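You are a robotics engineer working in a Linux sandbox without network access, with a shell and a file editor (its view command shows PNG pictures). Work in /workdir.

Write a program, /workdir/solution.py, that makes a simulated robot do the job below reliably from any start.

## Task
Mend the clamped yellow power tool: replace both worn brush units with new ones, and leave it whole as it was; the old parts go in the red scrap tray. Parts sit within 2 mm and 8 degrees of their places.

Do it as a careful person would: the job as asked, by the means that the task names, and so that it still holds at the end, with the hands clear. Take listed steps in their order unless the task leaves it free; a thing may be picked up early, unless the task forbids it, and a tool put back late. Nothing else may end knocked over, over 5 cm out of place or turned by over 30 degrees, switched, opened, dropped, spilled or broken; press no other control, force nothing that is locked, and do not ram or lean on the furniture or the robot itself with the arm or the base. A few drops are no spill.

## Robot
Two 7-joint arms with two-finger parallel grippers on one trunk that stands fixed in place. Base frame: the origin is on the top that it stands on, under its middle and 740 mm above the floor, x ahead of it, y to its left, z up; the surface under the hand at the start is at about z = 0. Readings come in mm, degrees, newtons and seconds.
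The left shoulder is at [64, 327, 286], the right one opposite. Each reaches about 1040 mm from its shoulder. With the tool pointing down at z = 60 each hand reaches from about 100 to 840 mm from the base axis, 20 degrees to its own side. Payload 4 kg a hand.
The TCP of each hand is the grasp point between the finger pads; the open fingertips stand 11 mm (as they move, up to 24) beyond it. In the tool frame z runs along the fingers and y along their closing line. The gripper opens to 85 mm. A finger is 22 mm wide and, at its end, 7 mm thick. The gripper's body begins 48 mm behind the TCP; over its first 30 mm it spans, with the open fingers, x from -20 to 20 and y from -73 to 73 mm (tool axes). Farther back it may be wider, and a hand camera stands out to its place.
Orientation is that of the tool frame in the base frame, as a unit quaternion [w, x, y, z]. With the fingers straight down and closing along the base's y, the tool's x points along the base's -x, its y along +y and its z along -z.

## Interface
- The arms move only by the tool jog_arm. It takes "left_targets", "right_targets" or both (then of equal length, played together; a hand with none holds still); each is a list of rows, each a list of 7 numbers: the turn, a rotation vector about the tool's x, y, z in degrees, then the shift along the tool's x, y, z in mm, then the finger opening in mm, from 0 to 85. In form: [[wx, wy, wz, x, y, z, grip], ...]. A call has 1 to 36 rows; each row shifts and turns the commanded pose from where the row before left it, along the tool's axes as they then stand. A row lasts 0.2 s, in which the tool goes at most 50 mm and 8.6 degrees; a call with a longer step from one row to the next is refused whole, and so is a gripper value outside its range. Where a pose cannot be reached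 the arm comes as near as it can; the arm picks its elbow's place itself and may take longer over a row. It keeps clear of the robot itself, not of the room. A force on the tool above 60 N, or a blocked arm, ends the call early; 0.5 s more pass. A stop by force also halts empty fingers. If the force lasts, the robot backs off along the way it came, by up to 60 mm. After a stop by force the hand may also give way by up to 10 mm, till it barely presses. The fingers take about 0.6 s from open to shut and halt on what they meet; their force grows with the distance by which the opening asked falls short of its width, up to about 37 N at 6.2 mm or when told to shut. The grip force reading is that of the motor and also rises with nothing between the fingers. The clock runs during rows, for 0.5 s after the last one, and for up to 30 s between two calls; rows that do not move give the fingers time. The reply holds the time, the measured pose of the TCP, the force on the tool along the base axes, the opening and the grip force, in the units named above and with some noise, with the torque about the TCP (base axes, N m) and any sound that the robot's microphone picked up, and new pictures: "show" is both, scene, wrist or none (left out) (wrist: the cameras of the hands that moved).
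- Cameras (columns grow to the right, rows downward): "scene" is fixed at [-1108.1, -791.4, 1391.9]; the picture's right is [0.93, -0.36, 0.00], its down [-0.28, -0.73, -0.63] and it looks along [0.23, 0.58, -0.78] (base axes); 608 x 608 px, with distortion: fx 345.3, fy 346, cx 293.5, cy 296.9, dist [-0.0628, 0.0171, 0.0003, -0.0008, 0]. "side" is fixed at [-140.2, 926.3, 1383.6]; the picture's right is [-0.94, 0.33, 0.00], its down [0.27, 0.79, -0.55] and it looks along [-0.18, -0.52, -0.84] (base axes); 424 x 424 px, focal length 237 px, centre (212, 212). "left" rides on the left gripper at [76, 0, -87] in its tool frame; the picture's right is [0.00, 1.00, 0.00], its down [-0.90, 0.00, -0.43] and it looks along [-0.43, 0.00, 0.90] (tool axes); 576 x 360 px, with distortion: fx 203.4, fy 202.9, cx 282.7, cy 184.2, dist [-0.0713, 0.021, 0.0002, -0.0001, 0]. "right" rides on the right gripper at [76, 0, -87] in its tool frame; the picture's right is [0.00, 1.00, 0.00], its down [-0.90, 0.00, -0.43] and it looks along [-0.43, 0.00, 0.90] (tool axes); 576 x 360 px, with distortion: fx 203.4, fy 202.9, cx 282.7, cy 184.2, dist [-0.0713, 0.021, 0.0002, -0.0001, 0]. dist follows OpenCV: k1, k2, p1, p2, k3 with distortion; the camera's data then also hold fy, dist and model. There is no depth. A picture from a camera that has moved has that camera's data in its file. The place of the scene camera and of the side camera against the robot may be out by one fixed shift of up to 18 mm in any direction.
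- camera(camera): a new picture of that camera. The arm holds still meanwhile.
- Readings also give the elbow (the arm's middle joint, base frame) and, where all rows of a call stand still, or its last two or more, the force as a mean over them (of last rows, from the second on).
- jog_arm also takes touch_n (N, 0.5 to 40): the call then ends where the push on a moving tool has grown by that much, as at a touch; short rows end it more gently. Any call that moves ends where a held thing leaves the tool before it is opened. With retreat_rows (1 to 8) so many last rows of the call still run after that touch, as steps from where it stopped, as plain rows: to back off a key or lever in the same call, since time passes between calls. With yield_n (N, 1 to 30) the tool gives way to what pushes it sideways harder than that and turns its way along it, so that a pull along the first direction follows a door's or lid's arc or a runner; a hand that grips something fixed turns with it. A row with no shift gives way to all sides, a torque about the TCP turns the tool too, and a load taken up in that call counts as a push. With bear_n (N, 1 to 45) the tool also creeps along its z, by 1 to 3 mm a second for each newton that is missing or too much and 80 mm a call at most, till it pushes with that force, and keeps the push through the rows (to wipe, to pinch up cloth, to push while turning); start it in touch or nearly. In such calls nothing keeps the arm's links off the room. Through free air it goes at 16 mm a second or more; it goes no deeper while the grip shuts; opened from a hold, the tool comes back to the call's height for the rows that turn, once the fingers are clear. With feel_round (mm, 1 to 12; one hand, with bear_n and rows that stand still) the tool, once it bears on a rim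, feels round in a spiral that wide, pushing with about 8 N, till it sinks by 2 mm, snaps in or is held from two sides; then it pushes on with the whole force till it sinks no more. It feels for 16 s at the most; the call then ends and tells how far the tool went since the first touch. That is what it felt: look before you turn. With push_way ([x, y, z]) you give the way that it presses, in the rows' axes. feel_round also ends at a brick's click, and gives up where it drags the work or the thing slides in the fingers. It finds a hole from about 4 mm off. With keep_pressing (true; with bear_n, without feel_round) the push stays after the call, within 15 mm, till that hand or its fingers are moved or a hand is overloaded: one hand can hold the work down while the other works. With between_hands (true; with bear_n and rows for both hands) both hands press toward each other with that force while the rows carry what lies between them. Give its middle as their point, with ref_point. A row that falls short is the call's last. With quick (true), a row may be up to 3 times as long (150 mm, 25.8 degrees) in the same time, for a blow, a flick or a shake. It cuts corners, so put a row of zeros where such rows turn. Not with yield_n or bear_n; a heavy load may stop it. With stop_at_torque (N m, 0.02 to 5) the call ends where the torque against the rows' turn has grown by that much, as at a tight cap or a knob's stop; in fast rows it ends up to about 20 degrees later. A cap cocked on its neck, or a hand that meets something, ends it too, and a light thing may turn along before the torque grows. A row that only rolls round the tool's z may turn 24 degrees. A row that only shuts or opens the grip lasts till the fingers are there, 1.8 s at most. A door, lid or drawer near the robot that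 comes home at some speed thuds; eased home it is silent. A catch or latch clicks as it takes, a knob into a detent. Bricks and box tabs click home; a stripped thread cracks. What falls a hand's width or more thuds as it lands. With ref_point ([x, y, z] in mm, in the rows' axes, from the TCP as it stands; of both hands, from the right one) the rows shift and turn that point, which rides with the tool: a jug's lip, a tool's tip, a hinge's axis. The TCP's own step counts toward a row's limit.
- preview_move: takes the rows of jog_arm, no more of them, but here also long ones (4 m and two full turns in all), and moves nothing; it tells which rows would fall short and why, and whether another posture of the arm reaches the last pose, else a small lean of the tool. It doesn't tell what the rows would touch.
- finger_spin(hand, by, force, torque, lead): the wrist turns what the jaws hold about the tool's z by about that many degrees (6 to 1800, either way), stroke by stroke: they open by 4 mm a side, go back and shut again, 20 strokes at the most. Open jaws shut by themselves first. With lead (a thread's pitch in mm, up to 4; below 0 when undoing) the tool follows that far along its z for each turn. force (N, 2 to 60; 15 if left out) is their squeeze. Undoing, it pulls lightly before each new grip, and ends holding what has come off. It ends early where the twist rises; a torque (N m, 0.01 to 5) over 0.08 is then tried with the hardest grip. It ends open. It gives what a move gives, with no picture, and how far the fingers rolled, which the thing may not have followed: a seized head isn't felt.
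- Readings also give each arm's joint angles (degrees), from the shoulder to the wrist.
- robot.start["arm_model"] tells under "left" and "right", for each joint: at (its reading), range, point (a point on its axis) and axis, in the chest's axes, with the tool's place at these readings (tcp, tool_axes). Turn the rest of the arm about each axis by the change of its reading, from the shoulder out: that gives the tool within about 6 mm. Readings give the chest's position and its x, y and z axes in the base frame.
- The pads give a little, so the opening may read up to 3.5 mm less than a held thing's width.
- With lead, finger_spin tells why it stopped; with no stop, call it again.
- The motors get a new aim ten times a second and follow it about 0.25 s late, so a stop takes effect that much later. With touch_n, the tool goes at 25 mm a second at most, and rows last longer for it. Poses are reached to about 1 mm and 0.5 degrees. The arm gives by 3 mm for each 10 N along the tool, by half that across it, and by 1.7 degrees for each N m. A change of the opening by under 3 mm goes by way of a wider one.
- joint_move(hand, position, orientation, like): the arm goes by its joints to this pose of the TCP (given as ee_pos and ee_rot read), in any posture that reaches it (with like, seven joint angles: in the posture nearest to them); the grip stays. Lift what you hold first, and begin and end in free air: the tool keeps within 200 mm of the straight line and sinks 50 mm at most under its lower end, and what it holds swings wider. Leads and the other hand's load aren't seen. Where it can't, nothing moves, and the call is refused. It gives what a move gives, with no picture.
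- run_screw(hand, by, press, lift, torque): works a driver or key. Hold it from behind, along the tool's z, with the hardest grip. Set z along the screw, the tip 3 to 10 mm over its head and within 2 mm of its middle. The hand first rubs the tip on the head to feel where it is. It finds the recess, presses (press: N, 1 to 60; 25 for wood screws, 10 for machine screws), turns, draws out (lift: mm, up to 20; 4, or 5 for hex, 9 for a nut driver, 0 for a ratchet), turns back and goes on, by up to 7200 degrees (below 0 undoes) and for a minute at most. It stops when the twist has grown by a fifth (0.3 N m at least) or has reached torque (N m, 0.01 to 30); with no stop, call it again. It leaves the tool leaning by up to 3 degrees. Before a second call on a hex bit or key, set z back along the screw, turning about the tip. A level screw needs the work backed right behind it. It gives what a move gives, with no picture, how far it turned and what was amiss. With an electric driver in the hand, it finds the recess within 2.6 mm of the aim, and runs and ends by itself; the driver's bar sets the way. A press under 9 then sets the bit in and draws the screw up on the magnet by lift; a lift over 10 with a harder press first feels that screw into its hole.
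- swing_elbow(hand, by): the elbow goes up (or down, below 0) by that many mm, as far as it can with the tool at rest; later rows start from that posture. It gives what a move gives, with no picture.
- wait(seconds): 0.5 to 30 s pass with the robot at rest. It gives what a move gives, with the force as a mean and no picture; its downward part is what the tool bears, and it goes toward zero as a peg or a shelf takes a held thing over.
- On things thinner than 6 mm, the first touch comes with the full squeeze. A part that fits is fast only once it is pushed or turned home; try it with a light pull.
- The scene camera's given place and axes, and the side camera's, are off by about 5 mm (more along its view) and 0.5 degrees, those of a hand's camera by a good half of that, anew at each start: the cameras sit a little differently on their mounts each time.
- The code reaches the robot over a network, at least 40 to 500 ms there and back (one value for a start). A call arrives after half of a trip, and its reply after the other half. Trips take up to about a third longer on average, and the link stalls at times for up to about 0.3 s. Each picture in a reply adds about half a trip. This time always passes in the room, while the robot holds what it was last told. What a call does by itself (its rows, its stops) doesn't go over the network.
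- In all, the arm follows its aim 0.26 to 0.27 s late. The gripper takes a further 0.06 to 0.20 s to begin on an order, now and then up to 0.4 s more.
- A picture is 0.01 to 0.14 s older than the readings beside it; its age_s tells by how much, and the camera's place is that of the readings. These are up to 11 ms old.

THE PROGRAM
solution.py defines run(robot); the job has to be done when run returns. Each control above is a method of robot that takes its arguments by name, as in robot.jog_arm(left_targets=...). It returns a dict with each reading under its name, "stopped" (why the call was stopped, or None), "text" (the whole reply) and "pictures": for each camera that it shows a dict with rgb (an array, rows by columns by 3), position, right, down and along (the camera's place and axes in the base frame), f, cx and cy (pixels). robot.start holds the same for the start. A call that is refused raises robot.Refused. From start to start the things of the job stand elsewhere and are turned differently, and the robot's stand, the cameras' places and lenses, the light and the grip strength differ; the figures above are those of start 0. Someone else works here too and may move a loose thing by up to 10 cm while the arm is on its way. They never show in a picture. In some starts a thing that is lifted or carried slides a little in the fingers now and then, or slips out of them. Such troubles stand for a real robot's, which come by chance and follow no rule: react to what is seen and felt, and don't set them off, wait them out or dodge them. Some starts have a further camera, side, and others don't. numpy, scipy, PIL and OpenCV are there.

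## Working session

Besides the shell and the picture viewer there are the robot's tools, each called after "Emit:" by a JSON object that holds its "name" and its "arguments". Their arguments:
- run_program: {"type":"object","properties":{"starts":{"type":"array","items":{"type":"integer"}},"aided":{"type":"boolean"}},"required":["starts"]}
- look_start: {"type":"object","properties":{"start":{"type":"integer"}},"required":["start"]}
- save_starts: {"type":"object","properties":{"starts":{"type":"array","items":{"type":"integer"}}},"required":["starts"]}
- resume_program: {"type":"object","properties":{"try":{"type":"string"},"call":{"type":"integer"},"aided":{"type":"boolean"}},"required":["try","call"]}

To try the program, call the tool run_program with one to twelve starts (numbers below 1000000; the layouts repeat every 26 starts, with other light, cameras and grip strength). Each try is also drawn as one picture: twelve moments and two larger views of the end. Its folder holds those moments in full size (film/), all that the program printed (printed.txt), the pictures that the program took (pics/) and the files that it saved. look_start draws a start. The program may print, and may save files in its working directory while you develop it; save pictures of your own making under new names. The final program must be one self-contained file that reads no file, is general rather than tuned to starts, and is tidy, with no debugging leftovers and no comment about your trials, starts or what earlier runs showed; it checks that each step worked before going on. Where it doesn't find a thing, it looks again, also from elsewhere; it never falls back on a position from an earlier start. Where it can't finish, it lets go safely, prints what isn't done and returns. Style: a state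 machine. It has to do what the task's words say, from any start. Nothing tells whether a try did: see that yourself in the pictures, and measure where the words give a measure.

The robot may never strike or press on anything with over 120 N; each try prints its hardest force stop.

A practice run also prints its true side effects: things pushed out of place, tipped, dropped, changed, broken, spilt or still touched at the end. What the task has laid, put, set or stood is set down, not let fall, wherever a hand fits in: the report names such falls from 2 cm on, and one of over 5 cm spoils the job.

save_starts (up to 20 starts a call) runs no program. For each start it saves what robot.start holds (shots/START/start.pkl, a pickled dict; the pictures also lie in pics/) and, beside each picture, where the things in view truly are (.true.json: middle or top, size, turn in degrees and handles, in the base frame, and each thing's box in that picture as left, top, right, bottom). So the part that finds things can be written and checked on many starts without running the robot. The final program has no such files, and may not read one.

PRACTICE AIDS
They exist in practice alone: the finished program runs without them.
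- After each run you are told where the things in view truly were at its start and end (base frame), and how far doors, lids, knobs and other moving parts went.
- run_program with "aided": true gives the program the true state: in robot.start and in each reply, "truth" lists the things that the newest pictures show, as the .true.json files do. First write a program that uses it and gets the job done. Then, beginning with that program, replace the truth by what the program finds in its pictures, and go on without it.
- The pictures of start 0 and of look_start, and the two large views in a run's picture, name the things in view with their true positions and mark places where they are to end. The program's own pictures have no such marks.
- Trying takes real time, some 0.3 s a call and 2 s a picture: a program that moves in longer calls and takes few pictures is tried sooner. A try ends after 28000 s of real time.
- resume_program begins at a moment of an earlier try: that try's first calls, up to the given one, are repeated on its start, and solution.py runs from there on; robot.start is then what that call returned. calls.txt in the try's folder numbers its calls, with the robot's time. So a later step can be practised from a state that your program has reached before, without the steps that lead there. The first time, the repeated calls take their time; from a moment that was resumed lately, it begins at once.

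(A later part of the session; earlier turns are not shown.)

```bash
cd /workdir; ls; wc -l src/*.py; cat dev/build.sh; cat src/a_base.py src/c_arm.py
```

```text
__pycache__
dev
pics
runs
shots
solution.py
src
start0
tmp
  175 src/a_base.py
  279 src/b_vision.py
  152 src/c_arm.py
  306 src/d_skills.py
  340 src/e_job.py
 1252 total
#!/bin/bash
cd /workdir
cat src/a_base.py src/b_vision.py src/c_arm.py src/d_skills.py src/e_job.py > solution.py
for f in "$@"; do cat dev/$f.py >> solution.py; done
python3 -m pyflakes solution.py 2>/dev/null; python3 -m py_compile solution.py && wc -l solution.py
"""Replaces both brush units of the clamped angle grinder, with the right arm and the camera on it.

Lengths are in mm and angles in degrees; a pose is a 4 x 4 matrix in the base frame unless said otherwise.
"""
import collections
import contextlib
import functools
import itertools
import re

import cv2
import numpy as np
from numpy.linalg import inv, norm
from scipy.optimize import least_squares
from scipy.spatial.transform import Rotation, Slerp
from scipy.special import ndtr


# ---------------------------------------------------------------- geometry

def vec(*values):
    return np.array(values, float)


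def unit(v):
    return v / norm(v, axis=-1, keepdims=True)


def turn(*degrees):
    return Rotation.from_rotvec(degrees, degrees=True).as_matrix()


def rotvec(R):
    return Rotation.from_matrix(R[:3, :3]).as_rotvec(degrees=True)


def pose(place=(0, 0, 0), R=np.eye(3)):
    T = np.eye(4)
    T[:3, :3], T[:3, 3] = R, place
    return T


def apply(T, points):
    return np.asarray(points, float) @ T[:3, :3].T + T[:3, 3]


def raised(T, by):
    return pose((0, 0, by)) @ T


def gap(a, b):
    """The distance and the angle between two poses."""
    return norm(a[:3, 3] - b[:3, 3]), norm(rotvec(inv(a) @ b))


def grid(xs, ys, z):
    return np.stack(np.meshgrid(xs, ys, [z], indexing='ij'), -1)[:, :, 0].astype(float)


def slant(T):
    """By how much a tool points away from straight down."""
    return np.degrees(np.arccos(np.clip(-T[2, 2], -1, 1)))


def tilt(T):
    """By how much a thing is off upright."""
    return 180 - slant(T)


class Shape:
    """A thing made of boxes, each given by its low and its high corner in the thing's own frame."""

    def __init__(self, *boxes):
        self.boxes = [(vec(*low), vec(*high)) for low, high in boxes]
        self.corners = np.array([corner for box in self.boxes for corner in itertools.product(*zip(*box))])
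        self.middle = (self.corners.min(0) + self.corners.max(0)) / 2

    def resting(self, R, spot):
        """The pose in which it rests on a spot when turned by R."""
        middle = R @ self.middle
        return pose(spot - (middle[0], middle[1], (self.corners @ R[2]).min()), R)

    def spot(self, T):
        """The spot that it rests on in the pose T."""
        return np.r_[apply(T, self.middle)[:2], apply(T, self.corners)[:, 2].min()]

    def distance(self, points):
        return np.min([norm(points - np.clip(points, low, high), axis=-1) for low, high in self.boxes], 0)

    def faces(self, eye):
        """The faces seen from a place in the thing's frame, box by box from the back to the front."""
        def order(a, b):
            (low_a, high_a), (low_b, high_b) = self.boxes[a], self.boxes[b]
            k = int(np.argmax(np.r_[low_b - high_a, low_a - high_b]))
            return np.sign(high_a[k] - eye[k] if k < 3 else eye[k - 3] - high_b[k - 3])

        layers = []
        for index in sorted(range(len(self.boxes)), key=functools.cmp_to_key(order)):
            low, high = self.boxes[index]
            quads = []
            for axis in range(3):
                u, v = (axis + 1) % 3, (axis + 2) % 3
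                if not low[axis] <= eye[axis] <= high[axis] and min((high - low)[[u, v]]) > 0.1:
                    quad = np.tile(np.clip(eye, low, high), (4, 1))
                    quad[:, u], quad[:, v] = (low[u], high[u], high[u], low[u]), (low[v], low[v], high[v], high[v])
                    quads.append(quad if eye[axis] < low[axis] else quad[::-1])
            if quads:
                layers.append((index, np.array(quads)))
        return layers

    def paint(self, view, T, pixels, blur, layers=None):
        """How much of each pixel each face fills, the box that each face belongs to, and whether it lies level."""
        layers = layers or self.faces(apply(inv(T), view.eye))
        faces = apply(T, np.concatenate([quads for _, quads in layers]))
        corners = view.project(faces)
        along = unit(np.roll(corners, -1, 1) - corners + 1e-9)
        inward = np.stack([-along[..., 1], along[..., 0]], -1)
        inside = ndtr((inward @ pixels.T - (inward * corners).sum(-1)[..., None]) / blur)
        fill = np.clip(inside[:, :2] + inside[:, 2:] - 1, 0, 1).prod(1)
        first = 0
        for _, quads in layers:
            fill[:first] *= np.clip(1 - fill[first:first + len(quads)].sum(0), 0, 1)
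            first += len(quads)
        return fill.T, [index for index, quads in layers for _ in quads], np.ptp(faces[..., 2], axis=1) < 1


class Kind(Shape):
    """A thing to look for. Each part is a box, its colour, and the colours that it may show where it faces up."""

    def __init__(self, name, *parts):
        super().__init__(*[part[:2] for part in parts])
        self.name = name
        self.colours = vec(*[part[2] for part in parts])
        self.lit = vec(*itertools.product(*[part[3:] or part[2:] for part in parts]))


# ---------------------------------------------------------------- the things of the job

WOOD, RED, BRASS = (150, 125, 88), (160, 32, 36), (130, 98, 34)
GREY, SOOT, BLACK = (95, 92, 86), (58, 54, 50), (38, 38, 38)

# A brush unit's origin is on top of it, over the middle of its body; x points to the carbon.
NEW = Kind('new brush unit',
           ((-6, -7.8, -24.5), (6, 7.8, -8), GREY, GREY, (215, 210, 198)),
           ((-2.3, -7.8, -8), (6, 7.8, -0.01), BRASS, (225, 180, 70)),
           ((-2.3, -7.8, -0.01), (6, 7.8, 0), BRASS, (160, 122, 42), (235, 195, 85), (255, 250, 200)),
           ((6, -3, -8), (6.01, 3, -1.2), BLACK),
           ((6, -3.9, -18.2), (8.7, 3.9, -10.9), BLACK))
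WORN = Kind('worn brush unit', ((-6, -7.8, -24.5), (6, 7.8, -8), SOOT), ((-2.3, -7.8, -8), (6, 7.8, 0), SOOT))
TRAY = Kind('scrap tray', ((-55, -42.5, -22), (55, 42.5, 0), RED))
TRAY_FLOOR = 4

# The cover's origin is the middle of its top; x follows the arrow on its label, to the grinder's head.
COVER = Kind('tail cover',
             ((-44.5, -27, -26.3), (44.5, 27, -0.03), (205, 145, 30)),
             ((-21, -11, -0.03), (29, 11, -0.02), (65, 82, 80)),
             ((-18, -9, -0.02), (14, 9, -0.01), (165, 168, 155)),
             ((17, -4, -0.02), (24, 4, -0.01), (235, 230, 210)))
LABEL = Shape(((-21, -11, -0.01), (29, 11, 0)))
TROUGH = Shape(((-42, -27, -3), (45, 27, 0)), ((-45, -27, -27), (-42, 27, -3)),     # the cover as seen from below
               ((-45, -30, -27), (45, -27, -3)), ((-45, 27, -27), (45, 30, -3)))
COVER_CROWN = 2.4           # a fingertip meets the cover this far below the label's level
TAIL_LEVEL = 56             # height over the bench of the rim that the cover sits on

# The grinder (board, body, clamp, disc) and its two seated brush units, in the frame of its shut cover.
GRINDER = Shape(((-46, -54, -83), (250, 54, -67)), ((-50, -36, -67), (245, 36, 6)),
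                ((75, -50, -67), (100, 50, -22)), ((145, -64, 6), (275, 64, 32)))
POCKETS = [pose((11.3, -18.5, -11.4), turn(0, 0, 90)), pose((11.3, 18.5, -11.4), turn(0, 0, -90))]

UPRIGHT = [np.eye(3)]
UPSIDE_DOWN = [turn(180, 0, 0)]
PROPPED = [turn(22, 0, 0), turn(-22, 0, 0)]
ANY_SIDE = UPRIGHT + [turn(90, 0, 0), turn(-90, 0, 0), turn(0, 90, 0), turn(0, -90, 0)] + UPSIDE_DOWN
STANCES = {COVER: UPRIGHT + UPSIDE_DOWN + PROPPED, NEW: ANY_SIDE, WORN: ANY_SIDE, TRAY: UPRIGHT}


# ---------------------------------------------------------------- the arm

DOWN = np.diag([-1., 1., -1.])          # the tool's axes with the fingers down, closing along the base's y
ON_TOP = np.diag([1., -1., -1.])        # the axes of a thing held from above, in the tool's frame
FINGERTIP = 24.1                        # how far the shut fingers reach beyond the TCP
POSTS = vec((64, -327), (0, 0), (64, 327))      # where the arms and the trunk stand
SHOULDER = vec(64, -334, 286)
FOLDED = 255                            # the wrist, 310 behind the TCP, can come no nearer to the shoulder
AHEAD = 520                             # the hand keeps within this x, clear of the wall behind the bench
WRIST = [(45 * np.cos(a), 45 * np.sin(a), z) for a in np.arange(8) * np.pi / 4 for z in (-90, -140, -190)]
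HAND = np.r_[grid((-20, 20), np.linspace(-73, 73, 7), -48).reshape(-1, 3), WRIST,
             Shape(((58, -22, -105), (94, 22, -75))).corners]


class Trouble(Exception):
    """A step did not work out."""


class OutOfReach(Trouble):
    """The arm has no way to a pose."""


class NotFound(Trouble):
    """A thing was not seen from anywhere."""


class Slipped(Trouble):
    """What was held has left the fingers."""

    def __init__(self, kind):
        super().__init__(f'the {kind.name} has left the fingers')
        self.kind = kind


class Arm:
    """The right arm. aim is the pose that it was last told, pose the one that it reads, sound the last one heard."""

    def __init__(self, robot):
        self.robot, self.sound = robot, ''
        self.read(robot.start)
        self.aim, self.grip = self.pose, 85.
        self.load = self.held = self.narrowest = None   # the kind in the fingers, its pose in the tool, its least width
        picture = robot.start['pictures']['right']
        u, _, v = np.linalg.svd(vec(picture['right'], picture['down'], picture['along']).T)
        self.mount = inv(self.pose) @ pose(picture['position'], u @ v)

    def read(self, reply):
        self.pose = pose(reply['right_ee_pos'], Rotation.from_quat(np.roll(reply['right_ee_rot'], -1)).as_matrix())
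        self.opening, self.squeeze = reply['right_opening'], reply['right_grasp_force']
        *_, self.sound = self.sound, *re.findall(r'^heard:.*\b(\w+)', reply.get('text', ''), re.MULTILINE)

    def look(self):
        return View(self.robot.camera(camera='right')['pictures']['right'], self.pose, self.mount)

    def rows(self, way):
        steps = [inv(a) @ b for a, b in zip([self.aim, *way], way)]
        return [[*rotvec(step).tolist(), *step[:3, 3].tolist(), float(self.grip)] for step in steps]

    def preview(self, way):
        return self.robot.preview_move(right_targets=self.rows(way))['text']

    def jog(self, way, **options):
        """Makes one call and tells whether it was stopped."""
        reply = self.robot.jog_arm(right_targets=self.rows(way), **options)
        self.read(reply)
        miss = inv(way[-1]) @ self.pose
        if reply['stopped'] or np.greater(gap(way[-1], self.pose), (3.5, 2.)).any():
            self.aim = self.pose
        elif way[-1] is not self.aim:
            self.aim = way[-1] @ pose(0.25 * miss[:3, 3], turn(*0.25 * rotvec(miss)))
        if self.load and (self.squeeze < 6 or self.opening < self.narrowest - 1.5):
            lost, self.load = self.load, None
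            raise Slipped(lost)
        return bool(reply['stopped'])

    def paced(self, way, pace):
        """Poses along a way, one for each row: at most pace apart, and ever closer towards the end."""
        way = np.array([self.aim, *way])
        lengths = [max(np.multiply(gap(a, b), (1, pace / 8))) + 1e-3 for a, b in zip(way, way[1:])]
        marks = np.cumsum([0] + lengths)
        sizes = []
        while sum(sizes) < marks[-1]:
            sizes.append(min(pace, 1.5 * 1.8 ** len(sizes)))
        at = np.minimum(np.cumsum(sizes[::-1]) / sum(sizes), 1) * marks[-1]
        places = np.transpose([np.interp(at, marks, way[:, k, 3]) for k in range(3)])
        return list(map(pose, places, Slerp(marks, Rotation.from_matrix(way[:, :3, :3]))(at).as_matrix()))

    def follow(self, way, pace, **options):
        """Goes along a way, in as many calls as it takes, and tells whether it was stopped."""
        poses = self.paced(way, pace)
        return any(self.jog(poses[first:first + 36], **options) for first in range(0, len(poses), 36))

    def move(self, *way, pace=35):
        """Goes along a way through free air; if it is held up, it goes back."""
        if all(max(gap(self.aim, T)) < 0.7 for T in way):
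            return
        way = [self.aim, *way]
        if self.follow(way[1:], pace) or np.greater(gap(way[-1], self.pose), (8, 4)).any():
            passed = max(1, np.argmin([sum(gap(T, self.pose)) for T in way]))
            self.follow(way[:passed][::-1], pace / 2)
            raise OutOfReach('the arm was held up on its way')

    def touch(self, goal, force, pace=4):
        """Goes towards a pose until it meets that force; tells how far short of the pose it ends."""
        way = unit(goal[:3, 3] - self.aim[:3, 3])
        self.follow([goal], pace, touch_n=force)
        return (goal - self.pose)[:3, 3] @ way

    def descend(self, goal):
        """Goes straight to a pose; downwards it feels its way."""
        start = self.aim
        if start[2, 3] < goal[2, 3] + 3:
            self.move(goal)
        elif self.touch(goal, 8, pace=5) > 3:
            self.move(start, pace=12)
            raise OutOfReach('the hand met something on its way down')

    def feel_round(self):
        self.jog([self.aim] * 4, bear_n=10, feel_round=4)
        self.aim = self.pose

    def back_off(self, by, pace=12):
        self.move(self.aim @ pose((0, 0, -by)), pace=pace)

    def set_fingers(self, opening):
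        self.load = None
        if opening != self.grip:
            self.grip = opening
            self.jog([self.aim] * 3)

    def let_go(self):
        self.set_fingers(min(self.opening + 16, 85))
        self.back_off(30)

    def grasp(self, kind, held, narrowest, widest):
        """Shuts the fingers and tells whether they hold a thing of that width; if not, they open again."""
        before = self.grip
        self.set_fingers(max(narrowest - 8, 2))
        self.jog([self.aim] * 2)
        if self.squeeze > 8 and narrowest < self.opening < widest:
            self.load, self.held, self.narrowest = kind, held, narrowest
        else:
            self.set_fingers(before)
        return self.load is not None

    def outline(self):
        """Points on the hand and on what it holds, in the tool's frame."""
        half = self.opening / 2 + 8
        fingers = Shape(((-11, -half, -25), (11, half, FINGERTIP))).corners
        return np.vstack([HAND, fingers] + ([apply(self.held, self.load.corners)] if self.load else []))
```

```bash
cd /workdir; cat src/d_skills.py
```

```text
# ---------------------------------------------------------------- grips

# tool is the tool's pose in the thing's frame, held the thing's pose in the tool once the pads have squared it.
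Grip = collections.namedtuple('Grip', 'tool held narrowest widest')

COVER_GRIP = pose((0, 0, -4.4), ON_TOP)
UNIT_GRIP = pose((2.5, 0, 16), ON_TOP)


def cover_grips(T):
    """Ways to take the cover by its sides, those that are fit for closing it first."""
    tools = [inv(COVER_GRIP) @ pose(R=turn(0, pitch, 0)) for pitch in (0, 12, -12)]
    tools += [pose(COVER.middle, turn(0, 0, side) @ turn(0, pitch, 0) @ ON_TOP) @ pose((0, 0, -14))
              for pitch, side in itertools.product((0, -45, -90, 180, 135), (0, 180))]
    return [Grip(tool, inv(tool), 50, 62) for tool in tools if slant(T @ tool) < 50]


def unit_grips(T):
    """Ways to take a brush unit from the bench, those that are fit for seating it first."""
    grips = []
    for pitch, side, roll in itertools.product((0, 45, -45, 90, -90, 135, -135), (0, 180, 90, -90),
                                               (0, 10, -10, 18, -18, 25, -25)):
        tip, narrowest = ((-2.5, 0, -8.1), 13) if pitch == side == 0 else ((0, 0, -14), 10)
        square, tool = [pose(tip, turn(0, 0, side) @ turn(0, pitch, 0) @ turn(angle, 0, 0) @ ON_TOP)
                        @ pose((0, 0, -FINGERTIP)) for angle in (0, roll)]
        if slant(T @ tool) < 50 and abs((T @ square)[2, 1]) < 0.3:
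            headroom = apply(T @ tool, grid((-11, 11), (-20, 20), FINGERTIP))[..., 2].min() - NEW.spot(T)[2]
            back = pose((0, 0, max(0, 1.5 - headroom) / (T @ tool)[2, 2]))
            grips.append(Grip(tool @ back, inv(square @ back), narrowest, 19))
    return grips


def scrap_grips(T):
    """Ways to pick up a worn unit however it lies; the pads square it as they shut."""
    heading = np.degrees(np.arctan2(*T[1::-1, np.argmin(abs(T[2, :3]) + (0.1, 0.1, 0))]))
    grips = []
    for lean, yaw in itertools.product((0, -18, 18, -35, 35), (0, 180, 90, 270, 45, 135, 225, 315)):
        tip = WORN.spot(T) + (0, 0, 1.5 + 11 * abs(np.sin(np.radians(lean))))
        tool = inv(T) @ pose(tip, turn(0, 0, heading + yaw) @ turn(0, lean, 0) @ ON_TOP) @ pose((0, 0, -FINGERTIP))
        grips.append(Grip(tool, inv(tool), 9.5, 30))
    return grips


def pocket_grips():
    """A seated unit is taken by its cap, with the camera over either side of it."""
    return [Grip(tool, inv(tool), 11, 19) for tool in (inv(UNIT_GRIP) @ pose(R=turn(0, 0, yaw)) for yaw in (0, 180))]


GRIPS = {COVER: cover_grips, NEW: unit_grips, WORN: scrap_grips}
OPENING = {COVER: 72, NEW: 32, WORN: 42}        # how wide the fingers are as they come down round a loose thing


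def leanings(T, angles):
    """A pose leant about its origin by these angles, first the ways that take the wrist off the robot's body."""
    def room(leant):
        return norm(apply(leant, (0, 0, -150))[:2] - POSTS, axis=1).min()

    for angle in angles:
        axes = np.arange(8 if angle else 1) * np.pi / 4
        turns = [turn(angle * np.cos(axis), angle * np.sin(axis), 0) for axis in axes]
        yield from sorted((pose(T[:3, 3], R @ T[:3, :3]) for R in turns), key=room, reverse=True)[:4]


def turnings(start, goal, shares):
    """Ways to turn the tool: its z takes the shortest arc, and it rolls either way round, evenly, late or early."""
    arc = unit(np.cross(start[:, 2], goal[:, 2]) + 1e-9) * np.degrees(np.arccos(min(start[:, 2] @ goal[:, 2], 1)))
    roll = rotvec(start.T @ turn(*-arc) @ goal)[2]
    ways = list(itertools.product((shares, 2 * shares - 1, 2 * shares), (roll, roll - 360 * np.sign(roll))))
    for timing, angle in ways if abs(roll) > 45 else ways[:1]:
        yield [turn(*share * arc) @ start @ turn(0, 0, part * angle) for share, part in zip(shares, timing.clip(0, 1))]


# ---------------------------------------------------------------- skills

# Pairs of poses to search from: high over the bench, and looking back at what stands by the robot's feet.
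HIGH_LOOKOUTS = [[pose((x, y + shift, 330), DOWN) for shift in (40, -40)]
                 for x, y in ((230, -20), (420, -20), (250, -330), (250, 220))]
BACK_LOOKOUT = [pose((115, y, 215), turn(roll, 15, 0) @ ON_TOP) for y, roll in ((-10, 10), (75, 0))]


class Skills:
    """Getting about, finding things, taking and leaving them."""

    def __init__(self, robot):
        self.arm = Arm(robot)
        self.home = None                                        # the shut cover's pose, which places the grinder
        self.bench = None
        self.places = {COVER: [], NEW: [], WORN: [], TRAY: []}  # the spots where each kind was last seen
        self.untouched = []                                     # views from lookouts before anything was moved
        self.misses = []                                        # the spots that did not turn out as they looked
        self.trail = []                                         # the poses that the hand has looked from

    def clearance(self, points):
        """How near points come to the grinder and to the large things on the bench."""
        if self.home is None:
            return np.inf
        return min(GRINDER.distance(apply(inv(self.home), points)).min(), self.bench.clearance(points))

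    def hidden(self, point, eye):
        return self.clearance(np.linspace(point, point + 70 * (eye - point) / (eye - point)[2], 15)) <= 0

    def fits(self, T):
        """Whether a pose leaves room for the hand and for the elbow."""
        outline, wrist = apply(T, self.arm.outline()), apply(T, (0, 0, -310))
        return (self.clearance(np.vstack([outline, wrist - (0, 0, 60)])) > 4 and apply(T, HAND)[:, 2].min() > 12
                and max(*outline[:, 0], wrist[0] + 50) < AHEAD and norm(wrist - SHOULDER) > FOLDED)

    def better_grips(self, kind, T):
        """The grips on a thing that there is room for and that are nearer to its top than the last one."""
        return sorted((grip for grip in GRIPS[kind](T) if slant(grip.tool) < slant(self.arm.held) - 30
                       and self.fits(T @ grip.tool)), key=lambda grip: slant(grip.tool))

    def missed(self, spot, within):
        return sum(norm(miss[:2] - spot[:2]) < within for miss in self.misses)

    def routes(self, goal):
        """Ways from above the hand to above a pose, in front of the trunk, each one level and then staying low."""
        start, outline = self.arm.aim, self.arm.outline()
        shares = np.linspace(0, 1, 17)
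        places = np.outer(1 - shares, start[:2, 3]) + np.outer(shares, goal[:2, 3])
        radius = min(*norm(places[[0, -1]], axis=1), 170)
        places[1:-1, 0] = np.maximum(places[1:-1, 0], np.sqrt(np.maximum(radius ** 2 - places[1:-1, 1] ** 2, 0)))
        apart = norm(places - places[:, None], axis=-1)
        for turns in turnings(start[:3, :3], goal[:3, :3], shares):
            way = [pose((*place, 0), R) for place, R in zip(places, turns)]
            lowest = max(min(start[2, 3], goal[2, 3]), 110 if np.greater(gap(way[0], way[-1]), (80, 45)).any() else 0)
            floors = [next(level for level in itertools.count(lowest, 6)
                           if self.clearance(apply(raised(T, level), outline)) >= 12) for T in way]
            high, low = max(start[2, 3], goal[2, 3], *floors), (floors - np.maximum(apart - 15, 0)).max(1)
            yield [raised(T, high) for T in way]
            if low.min() < high - 15:
                yield list(map(raised, way, low))

    def go(self, goals, above=0., opening=None):
        """Goes to so far above the first of these poses that is in reach, and tells which that is."""
        arm = self.arm
        for index, goal in enumerate(goals):
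            stop = raised(goal, above)
            for way in self.routes(stop):
                verdict = arm.preview([*way, stop, goal])
                if 'no clear posture' in verdict:
                    break
                if 'every row is in reach' in verdict:
                    arm.move(way[0])
                    if opening is not None:
                        arm.set_fingers(opening)
                    arm.move(*way[1:])
                    arm.descend(stop)
                    return index
        raise OutOfReach('the place is out of reach')

    def look_from(self, goals, opening=None):
        self.go(goals, opening=opening)
        self.trail.append(self.arm.aim)
        return self.arm.look()

    def look_at(self, spot, far):
        """A view of a spot, from that far off or else from further, if possible with nothing in the way."""
        goals = [T @ pose((-35, 0, -far - more)) for more, yaw in itertools.product((0, 40, 80), (0, -90))
                 for T in leanings(pose(spot, turn(0, 0, yaw) @ DOWN), (0, 22))]
        goals.sort(key=lambda T: self.hidden(spot + (0, 0, 20), apply(T, self.arm.mount[:3, 3])))
        return self.look_from(filter(self.fits, goals))

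    def views_from(self, poses):
        """A view from each of the poses that is in reach."""
        views = []
        for T in poses:
            with contextlib.suppress(OutOfReach):
                views.append(self.look_from([T], None if self.arm.load else 85))
        return views

    def credible(self, view, kind, hits, least):
        """The hits that are not far off, hidden or part of something else, marked down for misses near them."""
        others = [spot for other in (TRAY, COVER) if other is not kind for spot in self.places[other][:1]]
        kept = []
        for likeness, T in hits:
            middle = apply(T, kind.middle)
            hidden = (middle[2] < TAIL_LEVEL or tilt(T) > 45) and self.hidden(middle, view.eye)
            apart = all(norm(middle - spot) > 56 for spot in others)
            likeness -= 0.1 * self.missed(middle, 15)
            if likeness >= least and norm(middle) < 620 and apart and not hidden:
                kept.append((likeness, T))
        return distinct(kept, kind)

    def suggested(self, views, kind):
        """The spots where far views seem to show a kind, first those that they agree on best.

        From afar, what is dark or has fallen over can be told from the bench's marks only by its being new there.
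        """
        def support(spot):
            return sum(likeness - 0.5 for likeness, T in hits if norm(kind.spot(T) - spot) < 12)

        hits = []
        for view in views:
            seen = [] if kind is WORN else scan(view, kind, 0, 0.5)
            for before in self.untouched:
                if max(gap(before.hand, view.hand)) < 5:
                    seen += [(likeness + 0.2, T) for spot in changes(before, view, kind)
                             for likeness, T in match(view, kind, spot, 15, 0.3, yaw_step=30)]
            hits += self.credible(view, kind, seen, 0.5)
        spots = sorted((kind.spot(T) for _, T in distinct(hits, kind)), key=support, reverse=True)
        return [spot for spot in spots[:3] if support(spot) > 0.07]

    def leads(self, kind):
        """Spots to look at: where a kind was last seen, then wherever wider views suggest."""
        while self.places[kind]:
            yield self.places[kind][0]
            last = self.places[kind].pop(0)
            if kind is not WORN:
                with contextlib.suppress(OutOfReach):
                    yield from self.suggested([self.look_at(last, 220)], kind)
        for lookout in [HIGH_LOOKOUTS[0], BACK_LOOKOUT] + ([] if kind is WORN else HIGH_LOOKOUTS[1:]):
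            yield from self.suggested(self.views_from(lookout), kind)
        if kind is COVER:
            yield COVER.spot(self.home)

    def locate(self, kind):
        """A close view of a kind, and the poses that it shows it in: clearly near a lead, or fairly right at it."""
        for spot in self.leads(kind):
            with contextlib.suppress(OutOfReach):
                view = self.look_at(spot, 95)
                for reach, least in (20 if kind is WORN else 60, 0.6), (12, 0.48):
                    if hits := self.credible(view, kind, match(view, kind, spot, reach, least), least):
                        self.places[kind] = ([kind.spot(T) for _, T in hits]
                                             + [old for old in self.places[kind] if norm(old - spot) > reach])
                        return view, [T for _, T in hits]
        raise NotFound(f'no {kind.name} is to be seen')

    def examine(self, kind, T, earlier):
        """The exact pose of a thing right under the hand, from a new view and an earlier one."""
        view = self.arm.look()
        for _, seen in match(view, kind, kind.spot(T), 14, 0.48, yaw_step=10)[:1]:
            turns = (8, 8, 8) if 5 < tilt(seen) < 45 else 8 * abs(seen[2, :3]).round()
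            seen, explained = refine([earlier, view], kind, seen, (3, 3, 3, *turns))
            if explained > 0.55:
                return seen
        self.misses.append(kind.spot(T))
        raise Trouble(f'the {kind.name} is not where it was seen')

    def take(self, kind, view, found, hover, in_the_open):
        """Grasps one of the loose things found in a view and lifts it; in the open every grip has room."""
        arm = self.arm
        for _ in range(3):
            options = [(T, grip) for grips in itertools.zip_longest(*map(GRIPS[kind], found))
                       for T, grip in zip(found, grips) if grip]
            roomy = [(T, grip) for T, grip in options if in_the_open or self.fits(T @ grip.tool)]
            options = roomy + options if kind is COVER else roomy
            try:
                seen, grip = options[self.go([T @ grip.tool for T, grip in options], hover, OPENING[kind])]
            except OutOfReach:
                self.misses += map(kind.spot, found)
                raise
            found = [T := self.examine(kind, seen, view)]
            if gap(T, seen)[1] < 20:
                break
        else:
            raise Trouble(f'the views disagree on how the {kind.name} lies')
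        self.reach_for(kind, T, grip, hover)
        upward = abs(T[2, :3]).round()
        there, explained = refine([arm.look()], kind, T, (*2 - 2 * upward, *4 * upward))
        if explained < 0.4 or gap(there, T)[0] > 4:
            raise Trouble(f'the {kind.name} is not between the fingers')
        self.seize(kind, T, grip)
        arm.move(raised(arm.aim, 14), pace=4)

    def pick_up(self, kind, T, grips):
        """Takes a thing whose pose is known with the first of these grips that there is room for."""
        grips = [grip for grip in grips if self.fits(T @ grip.tool)]
        grip = grips[self.go([T @ grip.tool for grip in grips], 20, OPENING[kind])]
        self.reach_for(kind, T, grip, 20)
        self.seize(kind, T, grip)
        self.arm.move(raised(self.arm.aim, 14), pace=4)

    def reach_for(self, kind, T, grip, hover):
        """Brings the open fingers round a thing; one that lies over can be gripped above a low rim next to it."""
        self.arm.move(pose(hover * (T[:3, 2] if tilt(T) < 45 else vec(0, 0, 1))) @ T @ grip.tool, pace=8)
        if self.arm.touch(T @ grip.tool, 4) > (7 if tilt(T) > 45 else 3):
            self.misses.append(kind.spot(T))
            raise Trouble(f'the fingers met something on their way to the {kind.name}')

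    def seize(self, kind, T, grip):
        """Shuts the fingers on a thing in the pose T, which centres it between them."""
        off = (inv(self.arm.pose) @ T - inv(grip.tool))[:3, 3] * (1, 0, 1)
        if not self.arm.grasp(kind, pose(off) @ grip.held, grip.narrowest, grip.widest):
            self.misses.append(kind.spot(T))
            raise Trouble(f'the fingers did not get hold of the {kind.name}')
        self.places[kind] = [spot for spot in self.places[kind] if norm(spot - kind.spot(T)) > 20]

    def set_down(self, goals):
        """Lowers what is held until it touches, at the first of these poses that is in reach; gives its pose."""
        arm = self.arm
        slide = min(FINGERTIP - apply(arm.held, arm.load.corners)[:, 2].min(), 22)      # the most that it can hang low
        goal = goals[self.go(goals, slide + 14)]
        if not 1.5 < arm.touch(raised(goal, -22), 3, pace=3) < 25 + slide:
            self.misses.append(goal[:3, 3])
            raise Trouble(f'the {arm.load.name} did not meet the ground where it should')
        arm.let_go()
        return goal @ arm.held

    def press(self, goals, force):
        """Presses with shut fingers at the first of these poses in reach; tells how far above it they stop."""
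        goal = goals[self.go(goals, 10, opening=0)]
        proud = self.arm.touch(raised(goal, -8), force, pace=1.5) - 8
        self.arm.back_off(15)
        return proud
```

```bash
cd /workdir; cat src/e_job.py
```

```text
# ---------------------------------------------------------------- the job

# Poses of the tool, in the cover's frame, that show the grinder from many sides.
SIGHTS = [pose((5, -40, 90), turn(0, 0, 90) @ ON_TOP),
          pose((50, -40, 80), turn(0, 20, 0) @ turn(0, 0, 90) @ ON_TOP),
          pose((-35, 0, 90), ON_TOP),
          pose((-50, 0, 70), turn(0, -15, 0) @ ON_TOP),
          pose((0, 0, 41), ON_TOP)]
OVER_TAIL = pose((-35, 0, 68), ON_TOP)
PARKING = vec(310, -320, 0)     # things are set aside on bare bench near here, in front of the right shoulder
MOST_STEPS, MOST_TROUBLES = 90, 12


class Job(Skills):
    """The state machine. Each state is a method; next_state picks the one that the job's status calls for."""

    def __init__(self, robot):
        super().__init__(robot)
        self.failures = (Trouble, robot.Refused)
        self.overview = None                # views of the bench from high above
        self.calibrated = False
        self.shut = None                    # the shut cover's pose as it looks from the hand that grips it
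        self.cover = 'shut'                 # shut, astray, parked or on
        self.pockets = ['worn', 'worn']     # worn, empty, loose, jammed or new
        self.scrapped, self.lost = 0, 0     # worn units seen in the tray, and those not found again
        self.soot = 0                       # the area that the former fill
        self.checks = []                    # states that are due as soon as the hand is empty
        self.regrip = False                 # what is held has to be set down and taken anew
        self.laid = None                    # the kind and the pose of a thing laid down on its way to upright
        self.stuck = False                  # the arm has found no way on from where it is

    def run(self):
        troubles = 0
        for _ in range(MOST_STEPS):
            state = self.next_state()
            if state is None or troubles > MOST_TROUBLES:
                break
            try:
                state()
            except self.failures as trouble:
                print(f'{state.__name__}: {trouble}')
                troubles += 4 if isinstance(trouble, NotFound) else 1
                self.stuck = isinstance(trouble, OutOfReach)
                if not self.stuck:
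                    self.laid = None
                if isinstance(trouble, Slipped):
                    self.note_slip(trouble.kind)
        self.leave()
        self.report()

    def next_state(self):
        load, mended = self.arm.load, self.pockets == ['new', 'new']
        if self.stuck:
            return self.retreat
        if not self.calibrated:
            return self.find_grinder if self.home is None else self.survey
        if load is COVER:
            return self.close_cover if mended and not self.regrip else self.set_aside
        if load is NEW:
            return self.set_aside if self.regrip else self.seat_unit
        if load is WORN:
            return self.scrap_unit
        if self.laid:
            return self.take_again
        if not mended and self.cover != 'parked':
            return self.open_cover if self.cover == 'shut' else self.fetch_cover
        if 'loose' in self.pockets:
            return self.press_unit
        if self.checks:
            return self.checks[0]
        if self.scrapped + self.lost + self.pockets.count('worn') < 2:
            return self.gather_unit
        if 'worn' in self.pockets or 'jammed' in self.pockets:
            return self.pull_unit
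        if not mended:
            return self.fetch_unit
        return {'parked': self.fetch_cover, 'astray': self.fetch_cover, 'on': self.press_cover}.get(self.cover)

    def note_slip(self, kind):
        below = apply(self.arm.pose @ self.arm.held, kind.middle) * (1, 1, 0)
        self.places[kind].insert(0, below)
        if kind is COVER:
            self.cover = 'astray'
            on_grinder = below + (0, 0, TAIL_LEVEL)
            if GRINDER.distance(apply(inv(self.home), on_grinder)) < 10:
                self.places[COVER].insert(0, on_grinder)
        elif kind is NEW:
            self.checks = [self.check_pockets]

    # ------------------------------------------------------------ states

    def retreat(self):
        """Goes back to where the hand last looked from, and each further time to an earlier such place."""
        while self.stuck and self.trail:
            T = self.trail.pop()
            if max(gap(T, self.arm.aim)) > 10 and self.fits(T):
                with contextlib.suppress(OutOfReach):
                    self.go([T])
                    self.stuck = False
        self.stuck = False

    def find_grinder(self):
        for views in filter(None, map(self.views_from, HIGH_LOOKOUTS)):
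            for _, rough in scan(views[0], COVER, TAIL_LEVEL, 0.42)[:4]:
                for _, T in match(views[0], COVER, COVER.spot(rough), 15, 0.42, yaw_step=5, stances=UPRIGHT)[:1]:
                    T, explained = refine(views, COVER, T, (4, 4, 0, 0, 0, 5))
                    if explained > 0.85:
                        self.home, self.bench, self.overview = T, Bench(views, T), views
                        return
        raise NotFound('the grinder is not to be seen')

    def survey(self):
        """Looks at the grinder from many sides, which calibrates the camera and shows the spares and the tray."""
        near, back = self.views_from(self.home @ sight for sight in SIGHTS), self.views_from(BACK_LOOKOUT)
        mount, support = calibrate(self.overview + near + back, self.arm.mount)
        home, explained = refine(near + back, COVER, self.home, (4, 4, 3, 0, 0, 3))
        if support < 100 or explained < 0.85:
            self.home = None
            raise Trouble('the views of the grinder do not agree')
        self.arm.mount, self.home, self.shut, self.calibrated = mount, home, home, True
        for kind in NEW, TRAY:
            self.places[kind] = self.suggested(self.overview[:1] + back, kind)
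        self.untouched = self.overview + back

    def open_cover(self):
        arm, grip = self.arm, cover_grips(self.home)[0]
        self.go([self.home @ grip.tool], 30, opening=85)
        self.reach_for(COVER, self.home, grip, 30)
        self.seize(COVER, self.home, grip)
        self.shut = self.cover_in_hand()
        self.cover, self.checks = 'astray', [self.check_pockets]
        arm.move(raised(arm.aim, 14), pace=3)
        arm.move(raised(arm.aim, 20), pace=8)

    def cover_in_hand(self):
        arm = self.arm
        T, explained = refine([arm.look()], COVER, arm.pose @ arm.held, (3, 1, 3, 3, 3, 2))
        if explained < 0.7 or np.greater(gap(T, arm.pose @ arm.held), (12, 10)).any():
            self.regrip = True
            raise Trouble('the cover sits badly in the fingers')
        arm.held = inv(arm.pose) @ T
        return T

    def set_aside(self):
        """Stands what is held on bare bench; if this grip doesn't allow that, it is laid ready for another."""
        def tools(spot, stance):
            places = [kind.resting(self.home[:3, :3] @ turn(0, 0, yaw) @ stance, spot) for yaw in (0, 90, 180, 270)]
            return sorted((tool for T in places if slant(tool := T @ inv(arm.held)) < 52 and self.fits(tool)
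                           and (tilt(T) < 1 or self.better_grips(kind, T))), key=lambda tool: gap(tool, arm.aim)[1])

        arm, kind = self.arm, self.arm.load
        spots = Bench.SPOTS[::8, ::8].reshape(-1, 3)
        room = np.minimum(self.bench.room[::8, ::8].ravel(), AHEAD - spots[:, 0])
        for taken in self.places[COVER][:self.cover == 'parked'] + self.places[NEW] + self.misses:
            room = np.minimum(room, norm((spots - taken)[:, :2], axis=1) - 30)
        merit = np.minimum(room, 90) - 0.1 * norm(spots - PARKING, axis=1)
        in_view = (spot for spot in spots[np.argsort(-merit)] if self.fits(pose(spot + (35, 0, 95), DOWN)))
        usable = filter(any, ([tools(spot, stance) for stance in ANY_SIDE] for spot in itertools.islice(in_view, 40)))
        T = self.set_down([tool for by_spot in zip(*itertools.islice(usable, 4)) for some in by_spot for tool in some])
        self.places[kind].insert(0, kind.spot(T))
        if tilt(T) > 45:
            self.laid = kind, T
        elif kind is COVER:
            self.cover = 'parked'

    def take_again(self):
        self.pick_up(*self.laid, self.better_grips(*self.laid))
        self.laid = None

    def check_pockets(self):
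        view = self.look_from([self.home @ OVER_TAIL])
        for index, pocket in enumerate(POCKETS):
            seen = content(view, self.home, pocket)
            if seen != 'new':
                self.pockets[index] = seen
            elif self.pockets[index] not in ('new', 'jammed'):
                self.pockets[index] = 'loose'
        self.checks.pop(0)

    def pull_unit(self):
        index = next(index for index, state in enumerate(self.pockets) if state in ('worn', 'jammed'))
        kind, pocket = WORN if self.pockets[index] == 'worn' else NEW, self.home @ POCKETS[index]
        grips = sorted(pocket_grips(), key=lambda grip: gap(pocket @ grip.tool, pose(R=DOWN))[1])
        grip = grips[self.go([pocket @ grip.tool for grip in grips], 20, opening=30)]
        self.checks = [self.check_pockets]
        self.reach_for(kind, pocket, grip, 20)
        self.seize(kind, pocket, grip)
        self.pockets[index], self.regrip = 'empty', kind is NEW
        if kind is WORN:
            self.checks.insert(0, self.check_tray)
        self.arm.move(raised(self.arm.aim, 15), pace=3)

    def scrap_unit(self):
        arm = self.arm
        view, (tray, *_) = self.locate(TRAY)
        taken = soot(view, tray)
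        spots = [TRAY.spot(tray) + (shift, 0, TRAY_FLOOR) for shift in (17, -17)]
        spot = min(spots, key=lambda spot: (self.missed(spot, 20), (norm(taken - spot, axis=1) < 20).sum() // 50))
        goals = []
        for T in leanings(pose(spot, DOWN), (0, 14, 26, 34)):
            middle, lowest = apply(T @ arm.held, WORN.middle), apply(T, arm.outline())[:, 2].min()
            goals.append(pose(spot - (*middle[:2], lowest)) @ T)
        self.set_down(list(filter(self.fits, goals)))

    def check_tray(self):
        view, (tray, *_) = self.locate(TRAY)
        area = len(soot(view, tray))
        if area > self.soot + 160:
            self.scrapped, self.soot = self.scrapped + 1, area
        self.checks.pop(0)

    def gather_unit(self):
        """Picks up a worn unit that is neither in its pocket nor in the tray."""
        try:
            _, (T, *_) = self.locate(WORN)
        except NotFound:
            self.lost += 1
            raise
        self.misses.append(WORN.spot(T))
        self.pick_up(WORN, T, scrap_grips(T))
        self.checks = [self.check_tray]

    def fetch_unit(self):
        self.take(NEW, *self.locate(NEW), hover=20, in_the_open=self.regrip)
        self.regrip = gap(self.arm.held, UNIT_GRIP)[1] > 1

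    def seat_unit(self):
        arm, index = self.arm, self.pockets.index('empty')
        pocket = self.home @ POCKETS[index]
        self.go([pocket @ inv(arm.held)], 32)
        seen = inv(arm.pose) @ fit([arm.look()], NEW, arm.pose @ arm.held, (0, 0, 3, 6, 0, 0), margin=-1.5)[0]
        askew = gap(seen, arm.held)[1] > 2.5
        arm.held = seen if askew else pose(seen[:3, 3], arm.held[:3, :3])
        goal = pocket @ inv(arm.held)
        arm.move(raised(goal, 15), pace=5)
        if arm.touch(raised(goal, -3), 6, pace=2) > 7:
            arm.back_off(1.5)
            arm.feel_round()
        if arm.pose[2, 3] > goal[2, 3] + 4:
            self.regrip = True
            arm.back_off(15, pace=4)
            raise Trouble('the new unit did not go into its pocket')
        arm.touch(raised(arm.aim, -5), 10, pace=1)
        arm.set_fingers(28)
        self.pockets[index] = 'loose'
        arm.back_off(15)

    def press_unit(self):
        """Presses a unit home, and tells by its height whether it is."""
        index = self.pockets.index('loose')
        goals = [raised(self.home @ POCKETS[index] @ grip.tool, FINGERTIP - UNIT_GRIP[2, 3]) for grip in pocket_grips()]
        proud = self.press(sorted(goals, key=lambda T: gap(T, self.arm.aim)[1]), 12)
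        self.pockets[index] = 'jammed' if proud > 1.8 else 'new' if proud > -3.5 else 'empty'
        self.checks = [self.check_pockets]
        if self.pockets[index] != 'new':
            raise Trouble(f'the new unit is {proud:+.1f} mm off its seat')

    def fetch_cover(self):
        self.cover = 'astray'
        view, found = self.locate(COVER)
        spot = COVER.spot(found[0])
        if self.missed(spot, 15) and spot[2] < TAIL_LEVEL / 2:
            self.draw_out(self.examine(COVER, found[0], view))
            self.misses = [miss for miss in self.misses if norm(miss - spot) > 30]
        else:
            self.take(COVER, view, found, hover=45, in_the_open=self.regrip)
            self.regrip = gap(self.arm.held, COVER_GRIP)[1] > 20

    def draw_out(self, T):
        """Draws a cover that could not be gripped, under the shut fingertips, to where it has more room."""
        def merit(shift):
            room = [min(self.clearance(apply(T, COVER.corners) + share * shift), 40) for share in (0.3, 0.6, 1)]
            return np.mean(room) - 0.1 * norm(T[:3, 3] + shift - PARKING)

        arm = self.arm
        arm.set_fingers(0)
        shift = pose(max((turn(0, 0, heading) @ (60, 0, 0) for heading in range(0, 360, 15)), key=merit))
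        tips = [pose((*T[:2, 3], 25), turn(0, 0, yaw) @ DOWN) for yaw in (0, -90, 90)]
        goals = [leant @ pose((0, 0, -FINGERTIP)) for lean in (0, 15, 30) for tip in tips
                 for leant in leanings(tip, [lean])]
        goals = [goal for goal in goals if self.fits(goal) and self.fits(shift @ goal)]
        arm.touch(raised(goals[self.go(goals, 30)], -28), 4, pace=3)
        arm.jog([arm.aim] * 6 + arm.paced([shift @ arm.aim], 4), bear_n=6)
        arm.aim = arm.pose
        arm.follow([raised(arm.aim, 40)], 12)
        self.places[COVER] = [COVER.spot(shift @ T)]

    def close_cover(self):
        """Lowers the cover along the housing's edge and pushes it till it snaps."""
        def tool(back, up):
            return self.shut @ pose((-back, 0, up)) @ inv(arm.held)

        arm = self.arm
        self.go([tool(5, 0)], 40)
        self.cover_in_hand()
        arm.move(tool(1, 26), pace=5)
        if arm.touch(tool(0, 8), 5, pace=3) > 3 or arm.touch(tool(0, -8), 15, pace=1.5) > 11:
            self.regrip = True
            arm.move(tool(0, 35), pace=4)
            raise Trouble('the cover did not go down on its rim')
        arm.set_fingers(74)
        self.cover, self.places[COVER] = 'on', [COVER.spot(self.home)]
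        arm.back_off(35)

    def press_cover(self):
        """Presses the cover home, and tells whether it is by its height, by its catch's last sound and by sight."""
        proud = self.press([self.home @ pose((0, 0, FINGERTIP - COVER_CROWN), ON_TOP)], 17)
        seen, explained = refine([self.look_from([self.home @ OVER_TAIL])], COVER, self.home, (3, 3, 0, 0, 0, 3))
        if not -3 < proud < 1.5 or self.arm.sound == 'pop' or explained < 0.8 or max(gap(seen, self.home)) > 1.5:
            self.cover = 'astray'
            raise Trouble('the cover has not snapped home')
        self.cover = 'shut'

    # ------------------------------------------------------------ the end

    def leave(self):
        """Sets down whatever is still held and takes the hand clear."""
        arm = self.arm
        if arm.load:
            with contextlib.suppress(*self.failures):
                self.set_aside()
        with contextlib.suppress(*self.failures):
            if arm.load:
                arm.touch(raised(arm.aim, -arm.aim[2, 3]), 3)
                arm.let_go()
            self.go(HIGH_LOOKOUTS[0])
            arm.set_fingers(85)

    def report(self):
        undone = [what for what, left in (
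            (f'{2 - self.scrapped} worn unit(s) not in the scrap tray', self.scrapped < 2),
            (f"{2 - self.pockets.count('new')} new unit(s) not seated", self.pockets != ['new', 'new']),
            ('the cover is not shut', self.cover != 'shut')) if left]
        print('Not done: ' + '; '.join(undone) if undone else
              'Done: both brush units are new, the worn ones are in the scrap tray and the cover is shut.')


def run(robot):
    Job(robot).run()
```

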